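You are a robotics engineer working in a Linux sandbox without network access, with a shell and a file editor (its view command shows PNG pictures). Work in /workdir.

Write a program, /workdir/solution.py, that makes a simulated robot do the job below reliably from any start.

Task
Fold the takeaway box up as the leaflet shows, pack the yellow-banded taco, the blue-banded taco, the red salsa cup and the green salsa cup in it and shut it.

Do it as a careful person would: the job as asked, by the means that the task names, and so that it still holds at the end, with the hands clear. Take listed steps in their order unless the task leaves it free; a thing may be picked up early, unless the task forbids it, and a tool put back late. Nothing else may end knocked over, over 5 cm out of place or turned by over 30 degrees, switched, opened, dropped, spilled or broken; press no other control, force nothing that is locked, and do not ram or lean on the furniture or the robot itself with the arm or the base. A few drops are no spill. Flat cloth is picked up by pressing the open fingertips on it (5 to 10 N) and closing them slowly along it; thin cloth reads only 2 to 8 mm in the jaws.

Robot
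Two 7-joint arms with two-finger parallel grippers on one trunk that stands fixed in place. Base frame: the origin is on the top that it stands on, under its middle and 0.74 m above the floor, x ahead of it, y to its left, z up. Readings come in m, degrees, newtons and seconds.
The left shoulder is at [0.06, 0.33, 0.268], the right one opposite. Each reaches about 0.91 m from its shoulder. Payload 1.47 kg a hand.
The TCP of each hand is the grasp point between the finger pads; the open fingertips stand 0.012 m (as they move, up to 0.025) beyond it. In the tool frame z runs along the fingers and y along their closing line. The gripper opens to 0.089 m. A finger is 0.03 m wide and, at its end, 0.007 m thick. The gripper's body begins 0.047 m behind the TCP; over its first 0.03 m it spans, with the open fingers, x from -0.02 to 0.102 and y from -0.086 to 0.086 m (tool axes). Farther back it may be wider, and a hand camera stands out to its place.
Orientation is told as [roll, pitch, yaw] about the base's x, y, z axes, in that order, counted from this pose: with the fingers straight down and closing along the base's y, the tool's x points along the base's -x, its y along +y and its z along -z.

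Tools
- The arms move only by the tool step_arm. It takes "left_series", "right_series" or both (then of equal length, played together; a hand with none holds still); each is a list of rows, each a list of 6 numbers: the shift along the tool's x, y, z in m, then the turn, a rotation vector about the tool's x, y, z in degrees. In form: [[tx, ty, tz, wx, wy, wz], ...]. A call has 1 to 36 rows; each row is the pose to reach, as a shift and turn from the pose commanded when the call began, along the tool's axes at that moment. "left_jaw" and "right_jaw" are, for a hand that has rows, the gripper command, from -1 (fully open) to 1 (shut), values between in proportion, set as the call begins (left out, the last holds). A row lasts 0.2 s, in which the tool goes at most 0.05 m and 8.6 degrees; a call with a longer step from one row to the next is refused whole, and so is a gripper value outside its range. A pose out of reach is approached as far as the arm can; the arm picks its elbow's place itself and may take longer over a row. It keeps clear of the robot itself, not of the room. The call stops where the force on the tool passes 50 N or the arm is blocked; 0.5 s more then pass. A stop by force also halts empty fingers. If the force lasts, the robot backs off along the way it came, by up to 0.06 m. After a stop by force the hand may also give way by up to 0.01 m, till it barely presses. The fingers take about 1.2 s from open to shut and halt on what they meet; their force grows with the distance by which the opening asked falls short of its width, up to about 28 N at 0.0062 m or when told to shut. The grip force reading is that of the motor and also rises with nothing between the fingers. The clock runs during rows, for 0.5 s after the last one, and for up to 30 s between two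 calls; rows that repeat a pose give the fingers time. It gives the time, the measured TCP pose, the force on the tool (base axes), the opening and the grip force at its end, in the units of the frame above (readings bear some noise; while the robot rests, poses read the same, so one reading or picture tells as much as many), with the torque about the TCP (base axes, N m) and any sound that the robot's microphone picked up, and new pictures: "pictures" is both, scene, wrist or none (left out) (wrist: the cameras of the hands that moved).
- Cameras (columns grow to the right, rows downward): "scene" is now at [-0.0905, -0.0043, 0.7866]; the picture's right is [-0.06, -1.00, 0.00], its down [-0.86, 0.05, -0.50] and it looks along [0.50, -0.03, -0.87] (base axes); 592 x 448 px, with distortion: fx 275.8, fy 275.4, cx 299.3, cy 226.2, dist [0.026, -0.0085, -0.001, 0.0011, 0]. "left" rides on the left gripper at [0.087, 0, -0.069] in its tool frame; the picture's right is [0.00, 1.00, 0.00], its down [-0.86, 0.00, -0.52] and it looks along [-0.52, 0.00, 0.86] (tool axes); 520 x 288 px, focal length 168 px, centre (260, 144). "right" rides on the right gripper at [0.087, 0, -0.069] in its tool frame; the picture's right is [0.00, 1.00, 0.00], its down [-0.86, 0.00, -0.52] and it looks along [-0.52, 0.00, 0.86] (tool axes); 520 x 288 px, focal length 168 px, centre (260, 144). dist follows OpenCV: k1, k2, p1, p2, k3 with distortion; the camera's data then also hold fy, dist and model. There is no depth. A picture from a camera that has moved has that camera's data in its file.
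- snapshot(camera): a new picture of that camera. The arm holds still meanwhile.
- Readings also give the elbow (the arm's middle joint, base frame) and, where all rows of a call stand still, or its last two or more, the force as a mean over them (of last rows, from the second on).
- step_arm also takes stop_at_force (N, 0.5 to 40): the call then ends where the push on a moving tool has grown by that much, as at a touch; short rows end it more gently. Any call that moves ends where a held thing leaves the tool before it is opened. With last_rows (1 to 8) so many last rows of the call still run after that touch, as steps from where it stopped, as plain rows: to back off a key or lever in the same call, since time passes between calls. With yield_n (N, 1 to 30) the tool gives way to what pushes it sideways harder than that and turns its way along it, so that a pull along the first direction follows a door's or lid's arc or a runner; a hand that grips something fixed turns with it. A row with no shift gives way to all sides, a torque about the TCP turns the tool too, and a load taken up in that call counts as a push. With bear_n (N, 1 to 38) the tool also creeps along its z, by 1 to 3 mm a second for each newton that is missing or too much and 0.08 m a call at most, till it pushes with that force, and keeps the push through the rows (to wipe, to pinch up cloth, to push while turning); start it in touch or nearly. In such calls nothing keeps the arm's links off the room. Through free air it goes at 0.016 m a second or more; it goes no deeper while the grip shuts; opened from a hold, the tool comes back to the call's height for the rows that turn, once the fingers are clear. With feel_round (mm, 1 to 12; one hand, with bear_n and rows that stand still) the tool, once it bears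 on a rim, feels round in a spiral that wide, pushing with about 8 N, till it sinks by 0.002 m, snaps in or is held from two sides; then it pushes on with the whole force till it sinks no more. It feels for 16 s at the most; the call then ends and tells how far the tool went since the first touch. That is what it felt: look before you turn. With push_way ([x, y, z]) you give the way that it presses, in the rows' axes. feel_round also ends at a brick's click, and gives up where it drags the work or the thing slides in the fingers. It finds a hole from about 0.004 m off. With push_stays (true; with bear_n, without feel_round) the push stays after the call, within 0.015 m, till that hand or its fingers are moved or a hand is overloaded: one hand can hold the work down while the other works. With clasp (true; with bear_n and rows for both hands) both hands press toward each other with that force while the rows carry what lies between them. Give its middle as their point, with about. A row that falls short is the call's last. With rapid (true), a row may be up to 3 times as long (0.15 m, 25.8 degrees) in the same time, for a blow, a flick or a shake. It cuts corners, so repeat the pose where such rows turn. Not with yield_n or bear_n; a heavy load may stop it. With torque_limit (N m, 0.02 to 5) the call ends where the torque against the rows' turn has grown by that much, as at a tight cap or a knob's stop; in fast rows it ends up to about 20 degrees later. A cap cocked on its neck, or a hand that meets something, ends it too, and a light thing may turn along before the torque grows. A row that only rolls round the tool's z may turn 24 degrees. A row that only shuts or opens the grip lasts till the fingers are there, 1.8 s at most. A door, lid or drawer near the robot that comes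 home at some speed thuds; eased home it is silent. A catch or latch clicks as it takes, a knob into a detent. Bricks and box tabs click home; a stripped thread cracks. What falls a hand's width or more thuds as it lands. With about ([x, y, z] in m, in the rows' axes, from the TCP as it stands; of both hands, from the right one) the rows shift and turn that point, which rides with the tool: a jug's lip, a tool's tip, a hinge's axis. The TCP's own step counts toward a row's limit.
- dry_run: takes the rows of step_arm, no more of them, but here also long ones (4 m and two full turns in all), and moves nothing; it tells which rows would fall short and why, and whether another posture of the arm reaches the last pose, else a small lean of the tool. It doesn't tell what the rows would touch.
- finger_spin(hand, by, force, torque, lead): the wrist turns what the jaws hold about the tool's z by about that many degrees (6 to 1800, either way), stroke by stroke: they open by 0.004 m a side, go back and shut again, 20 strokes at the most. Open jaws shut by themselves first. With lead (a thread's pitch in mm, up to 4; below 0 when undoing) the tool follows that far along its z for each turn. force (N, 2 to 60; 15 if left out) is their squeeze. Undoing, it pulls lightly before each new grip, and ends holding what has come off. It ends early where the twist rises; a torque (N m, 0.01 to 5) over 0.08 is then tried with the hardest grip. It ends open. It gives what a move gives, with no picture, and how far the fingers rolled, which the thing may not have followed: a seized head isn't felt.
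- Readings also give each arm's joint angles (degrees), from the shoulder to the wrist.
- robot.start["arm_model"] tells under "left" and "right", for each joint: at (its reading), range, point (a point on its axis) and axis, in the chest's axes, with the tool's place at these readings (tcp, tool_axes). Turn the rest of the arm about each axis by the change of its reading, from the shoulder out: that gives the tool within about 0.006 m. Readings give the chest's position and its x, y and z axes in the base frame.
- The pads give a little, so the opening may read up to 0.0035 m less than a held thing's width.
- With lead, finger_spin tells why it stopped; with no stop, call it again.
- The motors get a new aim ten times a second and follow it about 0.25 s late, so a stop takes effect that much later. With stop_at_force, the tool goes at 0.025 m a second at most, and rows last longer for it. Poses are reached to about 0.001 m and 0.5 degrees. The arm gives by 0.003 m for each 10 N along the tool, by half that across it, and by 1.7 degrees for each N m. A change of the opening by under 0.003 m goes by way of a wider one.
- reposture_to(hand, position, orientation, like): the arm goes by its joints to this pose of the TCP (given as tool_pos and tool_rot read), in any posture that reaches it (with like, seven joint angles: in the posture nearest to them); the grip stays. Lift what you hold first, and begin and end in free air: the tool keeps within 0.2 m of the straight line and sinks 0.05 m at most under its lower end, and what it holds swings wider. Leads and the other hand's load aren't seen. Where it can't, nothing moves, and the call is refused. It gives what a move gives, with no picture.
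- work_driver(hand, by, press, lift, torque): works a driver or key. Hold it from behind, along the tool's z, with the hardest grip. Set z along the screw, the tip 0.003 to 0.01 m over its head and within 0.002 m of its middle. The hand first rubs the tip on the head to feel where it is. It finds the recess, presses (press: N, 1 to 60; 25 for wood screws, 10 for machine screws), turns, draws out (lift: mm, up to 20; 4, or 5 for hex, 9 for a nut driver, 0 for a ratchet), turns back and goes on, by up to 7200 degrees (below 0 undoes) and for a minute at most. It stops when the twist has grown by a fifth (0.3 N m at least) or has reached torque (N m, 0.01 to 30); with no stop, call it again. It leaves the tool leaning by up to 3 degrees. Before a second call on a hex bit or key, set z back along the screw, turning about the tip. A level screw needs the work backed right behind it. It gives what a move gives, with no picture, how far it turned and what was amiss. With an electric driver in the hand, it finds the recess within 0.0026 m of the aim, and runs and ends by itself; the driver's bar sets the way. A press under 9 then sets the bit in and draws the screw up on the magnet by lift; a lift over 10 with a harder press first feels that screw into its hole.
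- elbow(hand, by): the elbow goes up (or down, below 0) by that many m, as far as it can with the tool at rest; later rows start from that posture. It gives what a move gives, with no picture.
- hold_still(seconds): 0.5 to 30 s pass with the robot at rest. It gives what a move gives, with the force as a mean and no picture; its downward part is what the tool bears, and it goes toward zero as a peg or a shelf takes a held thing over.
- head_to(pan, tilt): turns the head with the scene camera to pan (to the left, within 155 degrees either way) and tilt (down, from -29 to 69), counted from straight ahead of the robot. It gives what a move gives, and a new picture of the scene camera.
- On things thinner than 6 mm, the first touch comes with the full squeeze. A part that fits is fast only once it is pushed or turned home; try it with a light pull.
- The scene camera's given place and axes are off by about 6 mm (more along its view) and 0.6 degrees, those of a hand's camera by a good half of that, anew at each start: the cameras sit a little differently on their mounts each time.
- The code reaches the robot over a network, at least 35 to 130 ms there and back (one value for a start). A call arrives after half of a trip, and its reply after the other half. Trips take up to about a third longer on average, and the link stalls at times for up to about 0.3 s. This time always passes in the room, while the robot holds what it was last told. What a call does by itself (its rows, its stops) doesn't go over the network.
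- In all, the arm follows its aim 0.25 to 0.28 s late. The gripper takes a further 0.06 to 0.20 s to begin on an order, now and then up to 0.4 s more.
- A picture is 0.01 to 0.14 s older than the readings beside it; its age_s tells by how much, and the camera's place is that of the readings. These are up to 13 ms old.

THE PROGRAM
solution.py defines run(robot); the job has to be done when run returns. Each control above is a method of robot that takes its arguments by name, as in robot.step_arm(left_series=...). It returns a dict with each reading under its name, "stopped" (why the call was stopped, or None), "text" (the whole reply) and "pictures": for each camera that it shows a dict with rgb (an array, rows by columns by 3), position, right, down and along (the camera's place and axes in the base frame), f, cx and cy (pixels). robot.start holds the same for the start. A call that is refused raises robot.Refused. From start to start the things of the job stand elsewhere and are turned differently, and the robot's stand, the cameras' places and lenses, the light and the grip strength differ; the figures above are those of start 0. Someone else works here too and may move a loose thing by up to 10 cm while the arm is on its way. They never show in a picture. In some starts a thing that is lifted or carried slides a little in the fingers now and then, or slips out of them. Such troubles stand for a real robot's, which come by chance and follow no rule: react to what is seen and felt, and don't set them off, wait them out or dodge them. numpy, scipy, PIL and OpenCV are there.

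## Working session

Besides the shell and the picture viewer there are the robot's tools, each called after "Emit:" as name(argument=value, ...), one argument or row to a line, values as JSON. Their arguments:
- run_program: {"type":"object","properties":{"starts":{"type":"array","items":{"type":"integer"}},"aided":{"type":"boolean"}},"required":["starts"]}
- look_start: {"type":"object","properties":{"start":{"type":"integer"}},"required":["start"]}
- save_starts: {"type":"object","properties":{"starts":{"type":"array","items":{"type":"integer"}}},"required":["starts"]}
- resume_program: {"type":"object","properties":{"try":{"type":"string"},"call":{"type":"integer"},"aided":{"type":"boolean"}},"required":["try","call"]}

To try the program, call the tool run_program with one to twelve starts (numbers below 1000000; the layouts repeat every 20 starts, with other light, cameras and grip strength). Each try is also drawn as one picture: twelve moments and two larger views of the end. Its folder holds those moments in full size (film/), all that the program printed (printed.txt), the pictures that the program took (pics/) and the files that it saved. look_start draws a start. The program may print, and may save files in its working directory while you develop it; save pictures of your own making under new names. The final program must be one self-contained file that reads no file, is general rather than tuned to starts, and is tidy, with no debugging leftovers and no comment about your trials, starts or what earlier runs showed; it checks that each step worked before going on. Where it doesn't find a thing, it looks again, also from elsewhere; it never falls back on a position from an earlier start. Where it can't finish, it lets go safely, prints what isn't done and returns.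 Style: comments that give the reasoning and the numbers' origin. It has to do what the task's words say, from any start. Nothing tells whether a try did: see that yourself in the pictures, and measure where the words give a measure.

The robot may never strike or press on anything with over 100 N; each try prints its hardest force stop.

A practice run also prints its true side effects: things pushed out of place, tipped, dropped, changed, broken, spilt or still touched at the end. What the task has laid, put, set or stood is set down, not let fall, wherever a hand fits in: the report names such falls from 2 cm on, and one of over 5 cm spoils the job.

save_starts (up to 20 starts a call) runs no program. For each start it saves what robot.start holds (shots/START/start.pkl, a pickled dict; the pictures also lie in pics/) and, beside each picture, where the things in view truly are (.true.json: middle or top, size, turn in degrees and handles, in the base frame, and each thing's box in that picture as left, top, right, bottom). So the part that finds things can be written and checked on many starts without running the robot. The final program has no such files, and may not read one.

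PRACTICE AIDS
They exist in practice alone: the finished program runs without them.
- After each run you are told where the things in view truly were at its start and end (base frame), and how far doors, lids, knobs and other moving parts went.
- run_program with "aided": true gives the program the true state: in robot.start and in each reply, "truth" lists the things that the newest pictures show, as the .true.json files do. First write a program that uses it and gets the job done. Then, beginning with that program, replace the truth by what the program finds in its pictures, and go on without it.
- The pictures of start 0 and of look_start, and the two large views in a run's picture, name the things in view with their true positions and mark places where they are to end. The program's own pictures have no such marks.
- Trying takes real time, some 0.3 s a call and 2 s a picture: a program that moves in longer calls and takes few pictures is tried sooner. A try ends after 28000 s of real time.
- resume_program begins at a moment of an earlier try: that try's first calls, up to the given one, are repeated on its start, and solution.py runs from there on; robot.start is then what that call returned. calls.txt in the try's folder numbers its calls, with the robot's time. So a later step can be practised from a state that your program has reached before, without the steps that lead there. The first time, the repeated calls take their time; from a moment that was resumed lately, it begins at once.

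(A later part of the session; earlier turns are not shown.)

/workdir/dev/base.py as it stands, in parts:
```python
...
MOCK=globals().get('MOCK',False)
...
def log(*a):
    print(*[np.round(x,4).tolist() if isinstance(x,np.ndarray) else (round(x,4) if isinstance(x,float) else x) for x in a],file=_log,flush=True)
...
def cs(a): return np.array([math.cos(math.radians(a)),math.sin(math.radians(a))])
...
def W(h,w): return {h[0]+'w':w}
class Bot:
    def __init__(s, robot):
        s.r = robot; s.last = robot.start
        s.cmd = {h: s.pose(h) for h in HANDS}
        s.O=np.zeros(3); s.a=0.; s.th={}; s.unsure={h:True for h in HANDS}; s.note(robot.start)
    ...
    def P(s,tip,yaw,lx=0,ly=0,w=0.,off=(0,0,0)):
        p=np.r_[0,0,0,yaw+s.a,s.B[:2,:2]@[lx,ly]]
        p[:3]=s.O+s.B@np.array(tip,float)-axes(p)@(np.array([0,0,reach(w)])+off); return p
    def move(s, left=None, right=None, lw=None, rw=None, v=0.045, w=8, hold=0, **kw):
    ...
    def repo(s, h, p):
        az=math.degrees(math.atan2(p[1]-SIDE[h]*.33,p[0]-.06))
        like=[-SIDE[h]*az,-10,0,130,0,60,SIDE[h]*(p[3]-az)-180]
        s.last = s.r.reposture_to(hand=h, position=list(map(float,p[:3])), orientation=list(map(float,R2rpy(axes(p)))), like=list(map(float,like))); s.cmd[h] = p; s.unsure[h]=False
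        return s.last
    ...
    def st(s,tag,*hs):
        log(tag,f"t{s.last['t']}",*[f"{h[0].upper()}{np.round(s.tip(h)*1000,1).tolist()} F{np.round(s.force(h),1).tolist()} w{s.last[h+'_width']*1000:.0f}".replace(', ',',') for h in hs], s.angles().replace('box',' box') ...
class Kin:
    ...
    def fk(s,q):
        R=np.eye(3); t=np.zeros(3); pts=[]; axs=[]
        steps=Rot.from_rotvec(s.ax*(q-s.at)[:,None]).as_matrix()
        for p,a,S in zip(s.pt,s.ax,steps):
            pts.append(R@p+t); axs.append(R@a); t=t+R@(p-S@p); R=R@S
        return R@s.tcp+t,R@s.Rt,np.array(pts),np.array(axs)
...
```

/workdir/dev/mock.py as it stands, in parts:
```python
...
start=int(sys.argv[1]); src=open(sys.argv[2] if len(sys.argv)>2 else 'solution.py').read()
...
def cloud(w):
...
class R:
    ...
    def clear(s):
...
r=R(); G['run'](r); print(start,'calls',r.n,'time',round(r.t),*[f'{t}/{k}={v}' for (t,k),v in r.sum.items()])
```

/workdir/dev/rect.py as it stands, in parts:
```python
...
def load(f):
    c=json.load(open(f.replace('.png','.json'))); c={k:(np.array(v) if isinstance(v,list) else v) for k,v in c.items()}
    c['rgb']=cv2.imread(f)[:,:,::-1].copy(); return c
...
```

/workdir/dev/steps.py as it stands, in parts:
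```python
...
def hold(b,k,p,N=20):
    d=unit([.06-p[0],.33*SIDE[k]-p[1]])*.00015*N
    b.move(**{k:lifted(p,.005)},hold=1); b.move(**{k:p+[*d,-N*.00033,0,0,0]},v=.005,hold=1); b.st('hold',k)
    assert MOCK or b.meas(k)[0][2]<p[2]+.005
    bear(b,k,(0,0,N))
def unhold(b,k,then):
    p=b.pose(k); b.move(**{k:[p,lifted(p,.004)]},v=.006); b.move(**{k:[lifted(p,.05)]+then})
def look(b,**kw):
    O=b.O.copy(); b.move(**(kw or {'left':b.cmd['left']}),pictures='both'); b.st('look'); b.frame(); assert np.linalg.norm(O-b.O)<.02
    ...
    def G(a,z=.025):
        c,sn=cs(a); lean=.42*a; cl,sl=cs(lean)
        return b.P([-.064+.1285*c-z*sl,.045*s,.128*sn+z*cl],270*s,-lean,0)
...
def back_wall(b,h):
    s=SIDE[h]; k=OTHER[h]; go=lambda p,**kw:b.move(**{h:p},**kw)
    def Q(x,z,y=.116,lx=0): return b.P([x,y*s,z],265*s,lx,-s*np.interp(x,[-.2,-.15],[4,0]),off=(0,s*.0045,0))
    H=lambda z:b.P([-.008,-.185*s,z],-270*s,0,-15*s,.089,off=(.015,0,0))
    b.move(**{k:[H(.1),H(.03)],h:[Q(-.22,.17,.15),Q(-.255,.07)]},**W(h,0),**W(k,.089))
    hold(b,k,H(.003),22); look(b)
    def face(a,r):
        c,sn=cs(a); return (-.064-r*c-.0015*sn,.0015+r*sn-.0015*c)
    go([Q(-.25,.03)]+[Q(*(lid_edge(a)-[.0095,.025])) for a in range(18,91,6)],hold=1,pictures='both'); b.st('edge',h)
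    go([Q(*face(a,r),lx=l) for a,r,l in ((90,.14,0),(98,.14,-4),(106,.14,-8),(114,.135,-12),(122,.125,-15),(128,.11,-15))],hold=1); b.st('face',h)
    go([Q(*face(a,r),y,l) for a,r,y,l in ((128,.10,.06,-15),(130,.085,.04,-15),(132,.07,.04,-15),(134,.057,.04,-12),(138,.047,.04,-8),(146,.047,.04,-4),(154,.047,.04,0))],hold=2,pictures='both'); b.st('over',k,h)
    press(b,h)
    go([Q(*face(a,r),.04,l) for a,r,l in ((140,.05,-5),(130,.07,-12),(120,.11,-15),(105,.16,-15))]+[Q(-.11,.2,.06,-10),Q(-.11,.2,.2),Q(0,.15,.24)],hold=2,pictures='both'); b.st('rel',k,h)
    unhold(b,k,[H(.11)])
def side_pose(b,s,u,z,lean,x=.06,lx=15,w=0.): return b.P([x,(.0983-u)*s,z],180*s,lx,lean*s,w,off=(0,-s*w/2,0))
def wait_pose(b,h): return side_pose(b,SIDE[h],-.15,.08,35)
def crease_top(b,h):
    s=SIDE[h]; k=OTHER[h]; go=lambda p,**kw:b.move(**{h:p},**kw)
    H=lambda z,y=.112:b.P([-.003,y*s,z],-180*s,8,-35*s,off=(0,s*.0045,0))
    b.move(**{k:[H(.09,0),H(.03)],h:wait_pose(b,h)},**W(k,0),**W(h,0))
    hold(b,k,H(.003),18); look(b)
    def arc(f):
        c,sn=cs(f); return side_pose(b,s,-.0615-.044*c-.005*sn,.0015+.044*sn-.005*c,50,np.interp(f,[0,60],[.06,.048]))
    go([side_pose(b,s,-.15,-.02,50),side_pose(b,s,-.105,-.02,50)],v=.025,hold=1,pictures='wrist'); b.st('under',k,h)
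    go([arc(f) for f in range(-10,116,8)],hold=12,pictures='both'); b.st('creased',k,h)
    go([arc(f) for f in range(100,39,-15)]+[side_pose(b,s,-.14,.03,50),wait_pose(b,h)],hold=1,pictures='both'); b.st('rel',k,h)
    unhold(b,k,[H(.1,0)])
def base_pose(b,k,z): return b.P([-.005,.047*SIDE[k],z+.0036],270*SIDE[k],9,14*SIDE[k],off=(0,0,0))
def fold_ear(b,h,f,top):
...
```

View /workdir/start0/pics/000_scene.png

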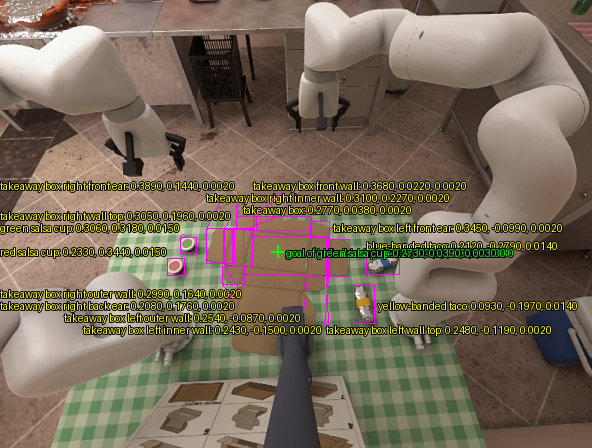

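```bash
cd /workdir; cat dev/mock.py; cat dev/mont.py; cat dev/rect.py; cat shots/9/pics/*scene.true.json | python3 -c "
import json,sys
d=json.load(sys.stdin)
for t in (d if isinstance(d,list) else d['things']): print(t)" | cut -c1-420
```

```text
"""kinematic stand-in: python dev/mock.py start [program]; reports joint ranges and clearances per call"""
import sys,pickle,json,glob,math,copy,os,numpy as np
from scipy.spatial.transform import Rotation as Rot
from scipy.spatial import cKDTree
os.makedirs('/tmp/mock',exist_ok=True)
start=int(sys.argv[1]); src=open(sys.argv[2] if len(sys.argv)>2 else 'solution.py').read()
S=pickle.load(open(f'shots/{start}/start.pkl','rb')); th={}
for f in glob.glob(f'shots/{start}/pics/*.true.json'):
    for t in json.load(open(f))['things']: th[t['name']]=t
basesrc=open('dev/base.py').read()
os.chdir('/tmp/mock'); B={}; exec(basesrc,B); G={'MOCK':True}; exec(src,G)
Kin,rpy2R,R2rpy,reach=B['Kin'],B['rpy2R'],B['R2rpy'],B['reach']
def boxpts(x,y,z,d=.008):
    g=np.stack(np.meshgrid(*[np.linspace(a,b,max(2,int(abs(b-a)/d)+1)) for a,b in (x,y,z)],indexing='ij'),-1)
    m=np.ones(g.shape[:3],bool); m[1:-1,1:-1,1:-1]=False; return g[m]
def cloud(w):
    r=reach(w); P=[]; t=.0245
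    for s in (1,-1):
        P.append(boxpts((-.015,.015),(s*w/2,s*(w/2+.006)),(r-.012,r)))
        P.append(boxpts((-.015,.015),(s*w/2,s*(w/2+.014)),(r-.045,r-.012)))
        P.append(boxpts((-.012,.012),(s*w/2,s*(w/2+.042)),(-.075,-.045)))
    P.append(boxpts((-.025,.025),(-.053,.053),(t-.1,t-.062)))
    P.append(boxpts((-.036,.036),(-.05,.05),(t-.18,t-.1)))
    P.append(boxpts((-.056,-.03),(-.02,.02),(t-.145,t-.107)))
    P.append(boxpts((.073,.112),(-.012,.012),(t-.127,t-.094)))
    P.append(boxpts((.038,.075),(-.005,.005),(t-.15,t-.12)))
    P.append(boxpts((-.036,.036),(-.036,.036),(t-.32,t-.18),.014))
    return np.vstack(P)
def seg(P,a,b):
    t=np.clip((P-a)@(b-a)/((b-a)@(b-a)),0,1); return np.linalg.norm(P-a-t[:,None]*(b-a),axis=1)
class R:
    class Refused(Exception): pass
    def __init__(s):
        s.start=dict(S,truth=list(th.values())); s.k={h:Kin(S,h) for h in ('left','right')}
        s.q={h:np.radians(S[h+'_joint angles']) for h in s.k}; s.w={h:S[h+'_width'] for h in s.k}
        s.c={h:(np.array(S[h+'_tool_pos']),rpy2R(S[h+'_tool_rot'])) for h in s.k}; s.t=0; s.n=0; s.sum={}
    def clear(s):
        C={h:s.c[h][0]+cloud(s.w[h])@s.c[h][1].T for h in s.k}; pts={h:s.k[h].fk(s.q[h])[2] for h in s.k}
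        hh=cKDTree(C['left']).query(C['right'])[0].min(); o={'hh':hh}
        fa={h:np.vstack([np.linspace(pts[h][3],pts[h][5],12),np.linspace(pts[h][5],pts[h][6],4)]) for h in s.k}
        o['arms']=min(cKDTree(fa['left']).query(fa['right'])[0].min()-.10,*[cKDTree(fa[a]).query(C[b])[0].min()-.05 for a,b in (('left','right'),('right','left'))])
        A=np.vstack(list(C.values()))
        o['post']=min(seg(A,np.zeros(3),np.array([-.02,0,.8])).min()-.04,np.linalg.norm(np.maximum(np.abs(A-[.035,0,.05])-[.035,.023,.05],0),axis=1).min())
        o['base']=min(seg(A,np.array([.06,y,0]),np.array([.06,y,.3])).min()-.07 for y in (.33,-.33))
        m=A[:,0]<.405; o['table']=A[m,2].min() if m.any() else 1
        o['jl']=min(np.degrees(np.minimum(s.q[h]-s.k[h].lo,s.k[h].hi-s.q[h])).min() for h in s.k)/1000
        return o
    def rep(s,tag,worst,hs):
        s.n+=1; lim={'hh':.015,'arms':.015,'post':.015,'base':.02,'table':-.009,'jl':.008,'err':None}
        bad={k:round(v*1000) for k,v in worst.items() if (v>.002 if k=='err' else v<lim[k])}
        for k,v in bad.items(): s.sum[(tag,k)]=min(s.sum.get((tag,k),99),v) if k!='err' else v
        if '-v' in sys.argv: print(s.n,f't={s.t:.0f}',tag,'BAD' if bad else '',bad or '',*[(h[0],np.round(s.c[h][0],3).tolist(),np.degrees(s.q[h]).round().astype(int).tolist()) for h in hs])
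        r={'stopped':None,'text':'','t':s.t,'pictures':{},'truth':[]}
        for h in s.k:
            r.update({h+'_tool_pos':s.c[h][0].tolist(),h+'_tool_rot':R2rpy(s.c[h][1]).tolist(),h+'_force':[0,0,0],h+'_mean force':[0,0,0],h+'_ft_torque':[0,0,0],h+'_width':s.w[h],h+'_grasp_force':0,h+'_joint angles':np.degrees(s.q[h]).tolist()})
        return r
    def step_arm(s,**a):
        hs=[h for h in s.k if h+'_series' in a]; c0=dict(s.c); worst={}; n=len(a[hs[0]+'_series']); assert n<=36
        for h in hs:
            if h+'_jaw' in a: s.w[h]=(1-a[h+'_jaw'])/2*.089
        for i in range(n):
            e=0
            for h in hs:
                r=np.array(a[h+'_series'][i]); p,Rm=c0[h]; new=(p+Rm@r[:3],Rm@Rot.from_rotvec(r[3:],degrees=True).as_matrix())
                assert np.linalg.norm(new[0]-s.c[h][0])<=.0501
                s.c[h]=new; s.q[h]=s.k[h].track(s.q[h],s.c[h]); e=max(e,np.linalg.norm(s.k[h].fk(s.q[h])[0]-new[0]))
            if i%2==0 or i==n-1:
                for k,v in s.clear().items(): worst[k]=min(worst.get(k,9),v)
            worst['err']=max(worst.get('err',0),e)
        s.t+=.2*n+.6
        f=sys._getframe(2)
        while f.f_code.co_name in('<lambda>','go','hold_down'): f=f.f_back
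        return s.rep(f.f_code.co_name+(':'+str(f.f_lineno) if '-v' in sys.argv or '-l' in sys.argv else ''),worst,hs)
    def reposture_to(s,hand,position,orientation,like=None):
        s.c[hand]=(np.array(position),rpy2R(orientation)); s.q[hand]=s.k[hand].track(np.radians(like),s.c[hand],pull=np.radians(like)); s.t+=3
        return s.rep('repo',s.clear(),[hand])
    def hold_still(s,seconds): s.t+=seconds; return s.rep('still',{},[])
    def snapshot(s,camera): return {'pictures':{},'truth':[]}
r=R(); G['run'](r); print(start,'calls',r.n,'time',round(r.t),*[f'{t}/{k}={v}' for (t,k),v in r.sum.items()])
import sys
from PIL import Image, ImageDraw
def mont(files, out, cols=2, scale=1.0):
    ims=[Image.open(f).convert('RGB') for f in files]
    ims=[im.resize((int(im.width*scale),int(im.height*scale)),Image.LANCZOS) for im in ims]
    w=max(i.width for i in ims); h=max(i.height for i in ims)
    W=Image.new('RGB',(w*cols,h*((len(ims)+cols-1)//cols)))
    for i,im in enumerate(ims):
        ImageDraw.Draw(im).text((3,3),files[i].split('/')[-1],fill=(255,255,0)); W.paste(im,((i%cols)*w,(i//cols)*h))
    W.save(out)
if __name__=='__main__': mont(sys.argv[4:],sys.argv[1],int(sys.argv[2]),float(sys.argv[3]))
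import numpy as np, cv2, json, math
def load(f):
    c=json.load(open(f.replace('.png','.json'))); c={k:(np.array(v) if isinstance(v,list) else v) for k,v in c.items()}
    c['rgb']=cv2.imread(f)[:,:,::-1].copy(); return c
def proj(c,P):
    d=P-c['position']; x=d@c['right']; y=d@c['down']; z=d@c['along']; x=x/z; y=y/z
    if 'dist' in c:
        k1,k2,p1,p2,k3=c['dist']; r=x*x+y*y; s=1+k1*r+k2*r*r+k3*r**3
        x,y=x*s+2*p1*x*y+p2*(r+2*x*x), y*s+p1*(r+2*y*y)+2*p2*x*y
    return np.stack([c['cx']+c['f']*x,c['cy']+c.get('fy',c['f'])*y],-1)
def rect(c,O,a,xr,yr,res,z=.003):
    X,Y=np.meshgrid(np.arange(xr[0],xr[1],res),np.arange(yr[0],yr[1],res),indexing='ij')
    ca,sa=math.cos(a),math.sin(a)
    P=np.stack([O[0]+ca*X-sa*Y,O[1]+sa*X+ca*Y,0*X+z],-1); uv=proj(c,P).astype(np.float32)
    return cv2.remap(c['rgb'],uv[...,0],uv[...,1],cv2.INTER_CUBIC)
{'name': 'takeaway box', 'centre': [0.252, 0.03, 0.002], 'size': [0.196, 0.128, 0.003], 'yaw': 53.0, 'tilt': 0, 'foot_top_z': [0.0, 0.003], 'box': [249, 209, 327, 278]}
{'name': 'yellow-banded taco', 'centre': [0.269, -0.341, 0.014], 'size': [0.104, 0.039, 0.028], 'yaw': 116.0, 'tilt': 0, 'foot_top_z': [0.0, 0.028], 'box': [396, 227, 428, 248]}
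{'name': 'takeaway box inside', 'top': [0.248, 0.032, 0.003], 'size': [0.152, 0.101], 'yaw': 53.0}
{'name': 'blue-banded taco', 'centre': [0.076, -0.187, 0.014], 'size': [0.104, 0.039, 0.028], 'yaw': 151.0, 'tilt': 0, 'foot_top_z': [0.0, 0.028], 'box': [353, 283, 379, 320]}
{'name': 'red salsa cup', 'centre': [0.239, 0.415, 0.015], 'size': [0.046, 0.044, 0.03], 'yaw': 137.0, 'tilt': 0, 'foot_top_z': [0.0, 0.03], 'box': [146, 232, 164, 248]}
{'name': 'green salsa cup', 'centre': [0.327, 0.348, 0.015], 'size': [0.046, 0.044, 0.03], 'yaw': 154.0, 'tilt': 0, 'foot_top_z': [0.0, 0.03], 'box': [176, 206, 193, 222]}
{'name': 'takeaway box front wall', 'centre': [0.326, -0.026, 0.002], 'moves': 'turns', 'axis': [-0.6, -0.8, 0.0], 'pivot': [0.303, -0.009, 0.002], 'now': 0.0, 'shut_open': [90.0, 0.0], 'box': [278, 198, 337, 244]}
{'name': 'takeaway box right front ear', 'centre': [0.399, 0.074, 0.002], 'handles': [[0.41, 0.095, 0.002]], 'moves': 'turns', 'axis': [0.8, -0.6, 0.0], 'pivot': [0.384, 0.05, 0.002], 'now': -0.0, 'shut_open': [90.0, 0.0], 'box': [265, 192, 288, 209]}
{'name': 'takeaway box right inner wall', 'centre': [0.367, 0.183, 0.002], 'handles': [[0.379, 0.2, 0.002]], 'moves': 'turns', 'axis': [0.8, -0.6, 0.0], 'pivot': [0.35, 0.16, 0.002], 'now': 0.0, 'shut_open': [90.0, 0.0], 'box': [222, 191, 261, 226]}
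{'name': 'takeaway box left front ear', 'centre': [0.251, -0.124, 0.002], 'handles': [[0.234, -0.14, 0.002]], 'moves': 'turns', 'axis': [-0.8, 0.6, 0.0], 'pivot': [0.27, -0.102, 0.002], 'now': -0.0, 'shut_open': [90.0, 0.0], 'box': [327, 231, 350, 254]}
{'name': 'takeaway box right wall top', 'centre': [0.348, 0.158, 0.002], 'moves': 'turns', 'axis': [0.8, -0.6, 0.0], 'pivot': [0.345, 0.155, 0.002], 'now': 0.0, 'shut_open': [90.0, 0.0], 'box': [235, 200, 262, 227]}
{'name': 'takeaway box right outer wall', 'centre': [0.328, 0.132, 0.002], 'moves': 'turns', 'axis': [0.8, -0.6, 0.0], 'pivot': [0.311, 0.108, 0.002], 'now': 0.0, 'shut_open': [90.0, 0.0], 'box': [235, 200, 277, 238]}
{'name': 'takeaway box right back ear', 'centre': [0.252, 0.184, 0.002], 'handles': [[0.27, 0.2, 0.002]], 'moves': 'turns', 'axis': [0.8, -0.6, 0.0], 'pivot': [0.234, 0.162, 0.002], 'now': 0.0, 'shut_open': [90.0, 0.0], 'box': [227, 229, 249, 252]}
{'name': 'takeaway box right lid wing', 'centre': [0.168, 0.228, 0.002], 'handles': [[0.168, 0.252, 0.002]], 'moves': 'turns', 'axis': [0.8, -0.6, 0.0], 'pivot': [0.158, 0.209, 0.002], 'now': 0.0, 'shut_open': [90.0, 0.0], 'box': [202, 254, 238, 285]}
{'name': 'takeaway box left outer wall', 'centre': [0.175, -0.072, 0.002], 'moves': 'turns', 'axis': [-0.8, 0.6, 0.0], 'pivot': [0.193, -0.049, 0.002], 'now': 0.0, 'shut_open': [90.0, 0.0], 'box': [301, 245, 344, 290]}
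{'name': 'takeaway box left wall top', 'centre': [0.156, -0.098, 0.002], 'moves': 'turns', 'axis': [-0.8, 0.6, 0.0], 'pivot': [0.158, -0.095, 0.002], 'now': 0.0, 'shut_open': [90.0, 0.0], 'box': [318, 257, 345, 291]}
```

```bash
cd /workdir; python3 - <<'E'
s=open('dev/steps.py').read()
s=s.replace("(146,.047,.04,-4),(154,.047,.04,0))]","(146,.047,.04,-4),(154,.047,.04,0),(161,.047,.04,0))]")
s=s.replace("    unhold(b,k,[H(.11)])\n","    unhold(b,k,[H(.11)]); b.move(**{k:b.P([.03,-.17*s,.11],-240*s)},**W(k,0),hold=2,pictures='both'); b.st('free')\n")
s=s.replace("50,np.interp(f,[0,60],[.06,.048]))","50,.058)")
s=s.replace("go([side_pose(b,s,-.15,-.02,50),side_pose(b,s,-.105,-.02,50)]","go([side_pose(b,s,-.15,-.02,50,.058),side_pose(b,s,-.105,-.02,50,.058)]")
open('dev/steps.py','w').write(s)
E
cat > dev/e1.py <<'E'
def run(robot):
    try: run2(robot)
    except AssertionError:
        import traceback; log(traceback.format_exc()[-300:])
def run2(robot):
    b=Bot(robot); b.O=np.array([.378,0,0]); b.a=0
    if MOCK: b.repo('left',b.P([.065,.045,.1],270)); b.repo('right',b.P([-.06,-.2,.16],-265))
    back_wall(b,'right')
    for h in ('right','left'): crease_top(b,h)
    for h in ('left','right'):
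        k=OTHER[h]
        b.move(**{k:[base_pose(b,k,.1),base_pose(b,k,.03)],h:b.P([0,.2*SIDE[h],.12],270*SIDE[h],0,15*SIDE[h])},**W(k,0)); hold(b,k,base_pose(b,k,.003)); look(b)
        fold_ear(b,h,-1,155); fold_ear(b,h,1,158)
        if h=='left': unhold(b,k,[base_pose(b,k,.1)])
    look(b)
E
cat dev/base.py dev/steps.py dev/e1.py > solution.py; python3 dev/mock.py 9 solution.py -v | grep BAD | grep -v "{'jl': -\?[0-9]*}" | cut -c1-220
```

```text
(no output)
```

Emit:
resume_program(
  try="043_start9",
  call=45,
  aided=true,
)

```text
start 9: the program ran to its end; ended at 147 s after 19 calls; force stops 0; side effects: order box front is still touched; order box flap is still touched; picture: runs/044_start9/film.png
truly, at the start (base frame, m): takeaway box middle [0.252, 0.03, 0.002], turned 53.0 degrees; yellow-banded taco middle [0.269, -0.341, 0.014], turned 116.0 degrees; takeaway box inside top [0.248, 0.032, 0.003], turned 53.0 degrees; blue-banded taco middle [0.076, -0.187, 0.014], turned 151.0 degrees; red salsa cup middle [0.239, 0.415, 0.015], turned 137.0 degrees; green salsa cup middle [0.327, 0.348, 0.015], turned 154.0 degrees; takeaway box front wall middle [0.326, -0.026, 0.002], turned to 0.0 degrees (shut 90.0, open 0.0); takeaway box right front ear middle [0.399, 0.074, 0.002], turned to -0.0 degrees (shut 90.0, open 0.0); takeaway box right inner wall middle [0.367, 0.183, 0.002], turned to 0.0 degrees (shut 90.0, open 0.0); takeaway box left front ear middle [0.251, -0.124, 0.002], turned to -0.0 degrees (shut 90.0, open 0.0); takeaway box right wall top middle [0.348, 0.158, 0.002], turned to 0.0 degrees (shut 90.0, open 0.0); takeaway box right outer wall middle [0.328, 0.132, 0.002], turned to 0.0 degrees (shut 90.0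, open 0.0); takeaway box right back ear middle [0.252, 0.184, 0.002], turned to 0.0 degrees (shut 90.0, open 0.0); takeaway box right lid wing middle [0.168, 0.228, 0.002], turned to 0.0 degrees (shut 90.0, open 0.0); takeaway box left outer wall middle [0.175, -0.072, 0.002], turned to 0.0 degrees (shut 90.0, open 0.0); takeaway box left wall top middle [0.156, -0.098, 0.002], turned to 0.0 degrees (shut 90.0, open 0.0)
truly, at the end (base frame, m): takeaway box middle [0.323, -0.04, 0.002], turned 90.0 degrees; yellow-banded taco middle [0.269, -0.341, 0.014], turned 116.0 degrees; blue-banded taco middle [0.076, -0.187, 0.014], turned 151.0 degrees; red salsa cup middle [0.239, 0.415, 0.015], turned 137.0 degrees; green salsa cup middle [0.327, 0.348, 0.015], turned 154.0 degrees; takeaway box left front ear middle [0.41, -0.159, 0.024], turned to -30.5 degrees (shut 90.0, open 0.0); takeaway box front wall middle [0.396, -0.039, 0.029], turned to 72.9 degrees (shut 90.0, open 0.0); takeaway box left outer wall middle [0.324, -0.167, 0.002], turned to 0.5 degrees (shut 90.0, open 0.0); takeaway box left lid wing middle [0.317, -0.148, 0.11], turned to 0.9 degrees (shut 90.0, open 0.0); takeaway box lid middle [0.315, -0.04, 0.108], turned to -1.8 degrees (shut 90.0, open 0.0); takeaway box left wall top middle [0.324, -0.199, 0.002], turned to -0.0 degrees (shut 90.0, open 0.0); takeaway box back wall middle [0.273, -0.04, 0.027], turned to 118.5 degrees (shut 90.0, open 0.0); takeaway box left back ear middle [0.261, -0.16, 0.032], turned to -29.1 degrees (shut 90.0, open 0.0); takeaway box left inner wall middle [0.324, -0.231, 0.002], turned to -0.0 degrees (shut 90.0, open 0.0); takeaway box tuck flap middle [0.338, -0.04, 0.189], turned to -37.1 degrees (shut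 90.0, open 0.0); takeaway box right front ear middle [0.41, 0.079, 0.024], turned to -35.4 degrees (shut 90.0, open 0.0)
truly, parts that move: takeaway box front wall turns from 90 (shut) to 0 (open) degrees: 0 at the start, 0 to 90.6 on the way, 72.9 at the end; takeaway box right front ear turns from 90 (shut) to 0 (open) degrees: -0 at the start, -36.3 to -0 on the way, -35.4 at the end; takeaway box right inner wall turns from 90 (shut) to 0 (open) degrees: 0 at the start, 0 to 0.6 on the way, 0.4 at the end; takeaway box left front ear turns from 90 (shut) to 0 (open) degrees: -0 at the start, -36.3 to -0 on the way, -30.5 at the end; takeaway box right wall top turns from 90 (shut) to 0 (open) degrees: 0 at the start, -0.5 to 0 on the way, -0.4 at the end; takeaway box right outer wall turns from 90 (shut) to 0 (open) degrees: 0 at the start, 0 to 0.1 on the way, 0 at the end; takeaway box right back ear turns from 90 (shut) to 0 (open) degrees: 0 at the start, -55.7 to 0 on the way, -29.2 at the end; takeaway box right lid wing turns from 90 (shut) to 0 (open) degrees: 0 at the start, 0 to 0.1 on the way, 0 at the end
```

```bash
cd /workdir; cat $(ls -d runs/* | tail -1)/log.txt | cut -c1-230
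```

```text
hold t105.6 L[-10.4,171.1,6.5] F[-1.5,-1.0,12.6] w89 
bear3 t109.2 L[-10.6,171.1,6.3] F[-1.0,0.0,21.3] w89 
look t110.0 FW=90 FE+=-36 box=[(0.378,0.0,0.002,90.0,0)]
frame [0.378, 0.0, 0.0] 0.0
edge t114.0 R[-79.3,-117.0,147.1] F[-1.4,-0.5,-0.6] w0 LW-=4 L=9 FE+=-36 IW+=1 box=[(0.38,0.0,0.002,90.0,0)]
face t116.0 R[-0.9,-116.9,87.2] F[-0.7,-0.1,1.3] w0 
over t118.8 L[-10.1,171.5,6.3] F[-1.4,1.4,21.0] w90 R[-25.9,-39.9,27.0] F[-13.2,-10.4,36.5] w0 BW=145 BE-=-14 LW-=1 L=2 BE+=-14 box=[(0.383,0.001,0.002,91.0,0)]
press t118.8 R[-25.9,-39.9,27.0] F[-13.2,-10.4,36.5] w0 BW=145 BE-=-14 LW-=1 L=2 BE+=-14 box=[(0.383,0.001,0.002,91.0,0)]
held t132.2 R[-23.2,-39.6,20.6] F[1.1,-1.8,11.1] w0 BW=155 FW=90 BE-=-56 L=-1 BE+=-56 box=[(0.383,0.001,0.002,91.0,0)]
rel t136.2 L[-10.2,171.4,6.2] F[-1.9,1.8,21.3] w90 R[-6.0,-241.5,150.3] F[1.1,-0.2,-0.4] w0 BW=93 FW=90 LW-=1 BE+=-29 FE+=-36 box=[(0.383,0.001,0.002,91.0,0)]
free t140.8 LW-=1 BE+=-29 FE+=-36 box=[(0.383,0.001,0.002,91.0,0)]
   !! ['the left forearm leant on something, up to 37 N', 'hardest press of base, trunk or arm so far: 34 N']
   !! ['the left wrist leant on something, up to 13 N', 'hardest press of base, trunk or arm so far: 34 N']
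   !! ['the left forearm leant on something, up to 13 N', 'hardest press of base, trunk or arm so far: 34 N']
hold t146.8 L[-1.0,-119.7,21.2] F[-7.7,0.9,33.4] w0 
h)
                               ~~~~~~~~~~^^^^^
  File "solution.py", line 234, in crease_top
    hold(b,k,H(.003),18); look(b)
    ~~~~^^^^^^^^^^^^^^^^
  File "solution.py", line 178, in hold
    assert MOCK or b.meas(k)[0][2]<p[2]+.005
           ^^^^^^^^^^^^^^^^^^^^^^^^^^^^^^^^^
AssertionError
```

View /workdir/runs/044_start9/film.png

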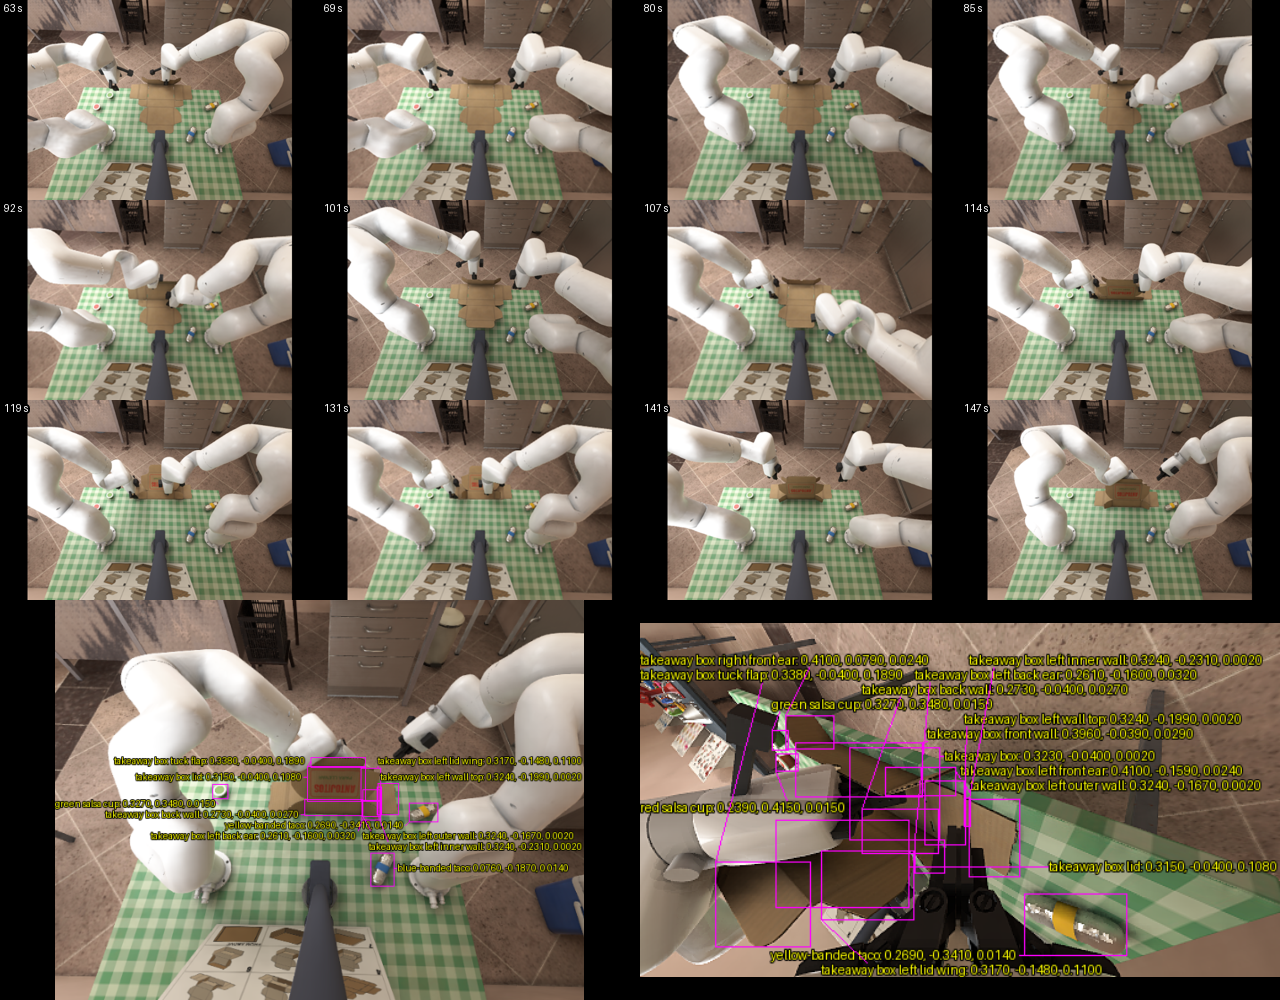

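```bash
cd /workdir; cat > dev/card.py <<'E'
def _both(half): return half+[(x,-y) for x,y in half[::-1]]
# name: (parent, point on crease, direction away from the parent, outline); all in mm on the flat blank
BLANK={'base':(None,None,None,_both([(64,98.3),(-64,98.3)])),
 'front':('base',(64,0),(1,0),_both([(64,95),(121.3,95)])),
 'back':('base',(-64,0),(-1,0),_both([(-64,95),(-122.5,95)])),
 'lid':('back',(-122.5,0),(-1,0),_both([(-122.5,86.5),(-245.5,86.5)])),
 'tuck':('lid',(-245.5,0),(-1,0),_both([(-245.5,84),(-279,84),(-292,79),(-297,66)]))}
for _s,_n in ((1,'+'),(-1,'-')):
    _m=lambda pts:[(x,y*_s) for x,y in pts]
    BLANK['outer'+_n]=('base',(0,98.3*_s),(0,_s),_m([(64,98.3),(64,156.3),(-64,156.3),(-64,98.3)]))
    BLANK['top'+_n]=('outer'+_n,(0,156.3*_s),(0,_s),_m([(61.5,156.3),(61.5,163.2),(-61.5,163.2),(-61.5,156.3)]))
    BLANK['inner'+_n]=('top'+_n,(0,163.2*_s),(0,_s),_m([(61.5,163.2),(58,218.5),(-58,218.5),(-61.5,163.2)]))
    BLANK['fear'+_n]=('front',(0,95*_s),(0,_s),_m([(67,95),(69,152),(104,152),(118,128),(121,95)]))
    BLANK['bear'+_n]=('back',(0,95*_s),(0,_s),_m([(-67,95),(-69,152),(-104,152),(-118,128),(-121,95)]))
    BLANK['wing'+_n]=('lid',(0,86.5*_s),(0,_s),_m([(-126,86.5),(-136,108),(-160,126),(-185,135),(-221,135),(-239,86.5)]))
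def card_frames(ang):
    T={}
    for n,(par,pt,d,_) in BLANK.items():
        if par is None: T[n]=(np.eye(3),np.array([0,0,.0015])); continue
        R=Rot.from_rotvec(np.array([d[1],-d[0],0])*ang.get(n,0),degrees=True).as_matrix(); p=np.r_[pt,0]/1000
        Rp,tp=T[par]; T[n]=(Rp@R,tp+Rp@(p-R@p))
    return T
E
python3 - <<'E'
s=open('/workdir/dev/mock.py').read()
s=s.replace("os.chdir('/tmp/mock'); B={}; exec(basesrc,B);","basesrc+=open('dev/card.py').read()\nos.chdir('/tmp/mock'); B={}; exec(basesrc,B);")
s=s.replace("class R:\n","""from matplotlib.path import Path
CP={}
for n,v in B['BLANK'].items():
    o=np.array(v[3]); g=np.stack(np.meshgrid(*[np.arange(o[:,i].min(),o[:,i].max(),6) for i in (0,1)]),-1).reshape(-1,2)
    e=np.vstack([np.linspace(a,c,int(np.linalg.norm(a-c)/4)+2) for a,c in zip(o,np.roll(o,1,0))])
    g=np.vstack([g[Path(o).contains_points(g)],e]); CP[n]=np.c_[g,0*g[:,0]]/1000
def cardpts(b):
    T=B['card_frames'](b.ang); names=[]; P=[]
    for n,p in CP.items(): P.append((p@T[n][0].T+T[n][1])@b.B.T+b.O); names+=[n]*len(p)
    return np.vstack(P),names
class R:
""")
s=s.replace("        return o\n    def rep","""        b=getattr(s,'bot',None)
        if b is not None and b.ang:
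            P,names=cardpts(b); T=cKDTree(P)
            for h in s.k:
                d,i=T.query(fa[h]); j=d.argmin(); o['arm:'+h[0]+names[i[j]]]=d[j]-.058
                cl=cloud(s.w[h]); m=cl[:,2]<-.02; d,i=T.query(C[h][m]); j=d.argmin(); o['body:'+h[0]+names[i[j]]]=d[j]
        return o
    def rep""")
s=s.replace("else v<lim[k])}","else v<lim.get(k,.008))}")
s=s.replace("fa={h:np.vstack([np.linspace(pts[h][3],pts[h][5],12)","fa={h:np.vstack([np.linspace(pts[h][3],pts[h][5],24)")
open('/workdir/dev/mock.py','w').write(s)
s=open('/workdir/dev/base.py').read()
s=s.replace("s.r = robot; s.last = robot.start\n","s.r = robot; s.last = robot.start; s.ang={}\n        if MOCK: robot.bot=s\n")
open('/workdir/dev/base.py','w').write(s)
E
python3 -c "import matplotlib" ; python3 - <<'E'
import pickle,numpy as np
S=pickle.load(open('/workdir/shots/9/start.pkl','rb'))
import os; os.chdir('/tmp'); exec(open('/workdir/dev/base.py').read())
k=Kin(S,'left'); q=np.zeros(7); p,R,pts,axs=k.fk(q); print(np.round(pts,3),np.round(axs,2),p)
E
```

```text
[[ 0.06   0.33   0.268]
 [ 0.06   0.33   0.268]
 [ 0.06   0.33   0.561]
 [ 0.113  0.33   0.561]
 [ 0.035  0.33   0.904]
 [ 0.035  0.33   0.904]
 [-0.041  0.33   1.001]] [[ 0.  0. -1.]
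 [ 0.  1.  0.]
 [-0. -0. -1.]
 [ 0.  1.  0.]
 [-0. -0. -1.]
 [ 0.  1.  0.]
 [-0.  0. -1.]] [-0.04082852  0.32996779  1.15049021]Traceback (most recent call last):
  File "<string>", line 1, in <module>
    import matplotlib
ModuleNotFoundError: No module named 'matplotlib'
```

```bash
cd /workdir; python3 - <<'E'
s=open('/workdir/dev/mock.py').read()
s=s.replace("from matplotlib.path import Path\n","import cv2\n")
s=s.replace("g[Path(o).contains_points(g)]","g[[cv2.pointPolygonTest(o.astype(np.float32),(float(x),float(y)),False)>0 for x,y in g]]")
s=s.replace("pts={h:s.k[h].fk(s.q[h])[2] for h in s.k}","K={h:s.k[h].fk(s.q[h]) for h in s.k}; pts={h:K[h][2] for h in s.k}")
s=s.replace("fa={h:np.vstack([np.linspace(pts[h][3],pts[h][5],24),np.linspace(pts[h][5],pts[h][6],4)]) for h in s.k}",
 "fa={h:np.vstack([np.linspace(pts[h][5]+.34*K[h][3][4],pts[h][5],24),np.linspace(pts[h][5],pts[h][6]+.097*K[h][3][6],4),pts[h][5]+np.outer([-.03,.03],K[h][3][5]),pts[h][5]+.06*K[h][3][4]+np.outer([-.02,.02],K[h][3][5])]) for h in s.k}")
s=s.replace("min()-.10,","min()-.09,").replace("[0].min()-.05 for a,b in","[0].min()-.045 for a,b in").replace("d[j]-.058","d[j]-.045")
open('/workdir/dev/mock.py','w').write(s)
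s=open('/workdir/dev/e1.py').read()
s=s.replace("    for h in ('right','left'): crease_top(b,h)\n","    b.ang=dict(front=90,back=93)\n    for h in ('right','left'): crease_top(b,h)\n    b.ang.update({'top+':55,'top-':55})\n")
open('/workdir/dev/e1.py','w').write(s)
E
cat > dev/mk.sh <<'E'
cd /workdir; cat dev/base.py dev/card.py dev/steps.py dev/e1.py > solution.py
[ -n "$1" ] && python3 dev/mock.py $1 solution.py -v 2>&1 | grep -E "BAD|Error|line " | grep -v "{'jl': -\?[0-9]*}" | cut -c1-${2:-200}
true
E
sh dev/mk.sh 9 260
```

```text
16 t=44 crease_top:256 BAD {'arm:ltuck': -21} ('l', [0.378, -0.102, 0.052], [50, 23, -3, 124, 73, 32, -16]) ('r', [0.444, -0.262, 0.099], [20, 13, -28, 129, 41, 69, -33])
17 t=45 hold:200 BAD {'arm:ltuck': -38} ('l', [0.378, -0.102, 0.03], [50, 26, -2, 123, 76, 31, -20])
18 t=47 hold:200 BAD {'arm:ltuck': -41} ('l', [0.377, -0.1, 0.019], [49, 27, -2, 123, 78, 30, -22])
19 t=48 look:206 BAD {'arm:ltuck': -41} ('l', [0.377, -0.1, 0.019], [49, 27, -2, 123, 78, 30, -22])
20 t=50 crease_top:260 BAD {'arm:ltuck': -41} ('r', [0.442, -0.222, -0.005], [13, 34, -20, 125, 62, 72, -55])
21 t=56 crease_top:261 BAD {'arm:ltuck': -41} ('r', [0.442, -0.168, 0.059], [19, 22, -19, 129, 62, 70, -45])
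22 t=58 crease_top:262 BAD {'arm:ltuck': -41} ('r', [0.444, -0.262, 0.099], [21, 13, -28, 129, 41, 69, -33])
23 t=59 unhold:204 BAD {'arm:ltuck': -42} ('l', [0.377, -0.1, 0.023], [50, 27, -2, 123, 77, 30, -22])
24 t=61 unhold:204 BAD {'arm:ltuck': -26} ('l', [0.378, 0.01, 0.122], [45, 2, -11, 140, 58, 40, -12])
25 t=63 crease_top:256 BAD {'arm:rfront': -42} ('l', [0.444, 0.262, 0.099], [23, 13, -31, 129, 41, 69, -34]) ('r', [0.378, 0.102, 0.052], [50, 23, -2, 124, 72, 31, -16])
26 t=64 hold:200 BAD {'arm:rbase': -42} ('r', [0.378, 0.102, 0.03], [49, 26, -1, 123, 76, 30, -20])
27 t=66 hold:200 BAD {'arm:rtuck': -41, 'arm:rbase': -44} ('r', [0.377, 0.1, 0.019], [48, 27, -1, 123, 78, 30, -22])
28 t=67 look:206 BAD {'arm:rbase': -44} ('l', [0.444, 0.262, 0.099], [23, 13, -31, 129, 41, 69, -34])
29 t=69 crease_top:260 BAD {'arm:rbase': -44} ('l', [0.442, 0.222, -0.005], [15, 34, -22, 125, 63, 73, -56])
30 t=75 crease_top:261 BAD {'arm:rbase': -44} ('l', [0.442, 0.168, 0.059], [21, 23, -22, 129, 63, 71, -45])
31 t=77 crease_top:262 BAD {'arm:rbase': -44} ('l', [0.444, 0.262, 0.099], [23, 13, -31, 129, 41, 70, -34])
32 t=78 unhold:204 BAD {'arm:rbase': -44, 'arm:rtuck': -43} ('r', [0.377, 0.1, 0.023], [49, 27, -1, 123, 77, 30, -21])
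33 t=80 unhold:204 BAD {'arm:rfront': -42, 'arm:rtuck': -1} ('r', [0.378, -0.01, 0.122], [44, 2, -10, 140, 58, 40, -12])
34 t=83 run2:304 BAD {'arm:rtuck': -2, 'body:rtuck': 4, 'body:rlid': 4, 'arm:rfront': -20} ('l', [0.378, 0.206, 0.143], [26, -21, -13, 154, 15, 43, 94]) ('r', [0.377, -0.053, 0.057], [45, 9, -9, 139, 32, 36, 99])
35 t=84 hold:200 BAD {'arm:rfront': -42, 'body:rfront': 8} ('r', [0.377, -0.053, 0.035], [44, 13, -8, 138, 35, 33, 96])
36 t=86 hold:200 BAD {'arm:rfront': -42, 'body:rfront': 8} ('r', [0.374, -0.055, 0.023], [44, 14, -7, 139, 37, 31, 94])
37 t=87 look:206 BAD {'arm:rfront': -41} ('l', [0.378, 0.206, 0.143], [26, -21, -13, 154, 15, 43, 94])
38 t=89 fold_ear:271 BAD {'jl': 4, 'arm:rfront': -41} ('l', [0.249, 0.136, 0.045], [55, -15, -25, 171, 58, 29, 67])
39 t=93 fold_ear:272 BAD {'body:lwing+': 2, 'arm:rfront': -41, 'body:linner+': 1} ('l', [0.344, 0.08, 0.054], [64, 15, -30, 131, 23, 57, 108])
40 t=96 fold_ear:273 BAD {'body:lwing+': 2, 'arm:rfront': -41} ('l', [0.367, 0.158, 0.105], [50, 1, -36, 140, 33, 60, 82])
41 t=99 fold_ear:271 BAD {'arm:rfront': -41} ('l', [0.51, 0.13, 0.053], [51, 21, -29, 125, 34, 37, 86])
42 t=103 fold_ear:272 BAD {'arm:rfront': -41} ('l', [0.423, 0.083, 0.053], [61, 11, -28, 139, 29, 29, 98])
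43 t=105 fold_ear:273 BAD {'arm:rfront': -41} ('l', [0.396, 0.153, 0.111], [59, -10, -35, 149, 6, 35, 109])
44 t=106 unhold:204 BAD {'arm:rfront': -44} ('r', [0.374, -0.055, 0.027], [44, 14, -7, 139, 37, 32, 95])
45 t=108 unhold:204 BAD {'arm:rfront': -30, 'body:rlid': 8, 'arm:rtuck': 0, 'body:rwing-': 7} ('r', [0.377, -0.053, 0.127], [45, -1, -11, 137, 23, 46, 108])
46 t=109 run2:304 BAD {'body:rlid': 6} ('l', [0.377, 0.053, 0.057], [66, 11, -31, 138, 38, 38, 95]) ('r', [0.378, -0.206, 0.143], [34, -22, -20, 154, 11, 43, 97])
47 t=110 hold:200 BAD {'body:lfront': 8} ('l', [0.377, 0.053, 0.035], [65, 15, -29, 138, 43, 36, 91])
48 t=112 hold:200 BAD {'arm:ltuck': 5, 'body:lfront': 8} ('l', [0.374, 0.055, 0.023], [65, 16, -28, 138, 45, 35, 89])
49 t=113 look:206 BAD {'arm:ltuck': 5} ('l', [0.374, 0.055, 0.023], [65, 16, -28, 138, 45, 35, 89])
50 t=115 fold_ear:271 BAD {'jl': 4, 'arm:ltuck': 5, 'arm:rinner-': -8, 'arm:router-': -29} ('r', [0.249, -0.136, 0.045], [66, -18, -38, 171, 52, 26, 71])
51 t=119 fold_ear:272 BAD {'arm:ltuck': 5, 'arm:router-': -42, 'body:rwing-': 1, 'arm:rinner-': -42, 'body:rinner-': 1, 'arm:rwing-': 3, 'arm:rlid': -3} ('r', [0.344, -0.08, 0.054], [79, 19, -45, 130, 29, 60, 103])
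52 t=122 fold_ear:273 BAD {'arm:ltuck': 5, 'arm:rlid': -3, 'body:rwing-': 1} ('r', [0.367, -0.158, 0.105], [66, 1, -52, 140, 33, 60, 82])
53 t=125 fold_ear:271 BAD {'arm:ltuck': 5} ('r', [0.51, -0.13, 0.053], [63, 25, -43, 124, 42, 41, 80])
54 t=129 fold_ear:272 BAD {'arm:ltuck': 5, 'arm:rfear-': -29, 'arm:rfront': -11} ('r', [0.423, -0.083, 0.053], [78, 14, -45, 138, 37, 31, 93])
55 t=131 fold_ear:273 BAD {'arm:ltuck': 5, 'arm:rfront': -1, 'arm:rfear-': -26} ('r', [0.396, -0.153, 0.111], [75, -14, -52, 149, -3, 35, 116])
56 t=132 look:206 BAD {'arm:ltuck': 5} ('l', [0.374, 0.055, 0.023], [65, 16, -28, 138, 45, 35, 89])
```

```bash
cd /workdir; python3 - <<'E'
s=open('/workdir/dev/mock.py').read()
s=s.replace("np.linspace(pts[h][5]+.34*K[h][3][4],pts[h][5],24)","np.linspace(pts[h][5]+.34*K[h][3][4]*(sg:=np.sign(K[h][3][4]@(pts[h][3]-pts[h][5]))),pts[h][5],24)")
s=s.replace("np.linspace(pts[h][5],pts[h][6]+.097*K[h][3][6],4)","np.linspace(pts[h][5],pts[h][6]-.097*s.c[h][1][:,2],4)").replace("+.06*K[h][3][4]+","+.06*sg*K[h][3][4]+")
s=s.replace("r=R(); G['run'](r); print(","r=R(); G['run'](r)\nif r.n: print(")
open('/workdir/dev/mock.py','w').write(s)
E
cat > /tmp/scan.py <<'E'
def run(robot):
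    b=Bot(robot); b.O=np.array([.378,0,0]); s=-1; k='left'; h='right'
    def arc(f):
        c,sn=cs(f); return side_pose(b,s,-.0615-.044*c-.005*sn,.0015+.044*sn-.005*c,50,.058)
    robot.w={'left':0,'right':0}
    b.ang={'front':90,'back':92,'top-':108,'fear+':-36,'fear-':-36}
    b.repo(h,arc(110)); out=[]
    for yaw in (180,210,240,270):
      for x in (-.003,-.02,-.035):
        for lx in (8,16,24,32):
          for ly in (5,15,25,35):
            p=b.P([x,.112*s,.003],-yaw*s,lx,-ly*s); b.repo(k,p); o=robot.clear()
            o={n:round(v*1000) for n,v in o.items() if n in('hh','arms') or n[-len(n.split(':')[-1]):][0]=='l' and ':' in n}
            out.append((min(o.values()),yaw,x,lx,ly,o))
    for o in sorted(out,key=lambda o:-o[0])[:14]: print(o)
    robot.n=0
E
cat dev/base.py dev/card.py dev/steps.py /tmp/scan.py > /tmp/s.py; python3 dev/mock.py 9 /tmp/s.py
```

```text
(10, 210, -0.003, 16, 25, {'hh': 23, 'arms': 155, 'arm:ltuck': 11, 'body:lfront': 10})
(9, 180, -0.003, 16, 25, {'hh': 18, 'arms': 155, 'arm:ltuck': 11, 'body:lfront': 9})
(6, 180, -0.02, 24, 35, {'hh': 30, 'arms': 171, 'arm:ltuck': 20, 'body:lfront': 6})
(6, 270, -0.02, 16, 5, {'hh': 15, 'arms': 107, 'arm:ltuck': 14, 'body:linner-': 6})
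(6, 270, -0.02, 16, 15, {'hh': 24, 'arms': 131, 'arm:ltuck': 6, 'body:llid': 7})
(5, 180, -0.003, 16, 15, {'hh': 8, 'arms': 131, 'arm:ltuck': 18, 'body:linner-': 5})
(5, 180, -0.02, 16, 15, {'hh': 25, 'arms': 131, 'arm:ltuck': 6, 'body:linner-': 5})
(5, 180, -0.02, 24, 25, {'hh': 21, 'arms': 147, 'arm:ltuck': 28, 'body:linner-': 5})
(4, 180, -0.003, 24, 15, {'hh': 6, 'arms': 125, 'arm:ltuck': 50, 'body:linner-': 4})
(4, 180, -0.02, 24, 15, {'hh': 14, 'arms': 123, 'arm:ltuck': 35, 'body:linner-': 4})
(4, 180, -0.035, 24, 25, {'hh': 32, 'arms': 146, 'arm:ltuck': 15, 'body:lfront': 4})
(3, 180, -0.02, 16, 5, {'hh': 14, 'arms': 107, 'arm:ltuck': 14, 'body:linner-': 3})
(3, 180, -0.02, 24, 5, {'hh': 12, 'arms': 100, 'arm:ltuck': 41, 'body:linner-': 3})
(3, 210, -0.003, 24, 25, {'hh': 18, 'arms': 147, 'arm:ltuck': 43, 'body:lfront': 3})
```

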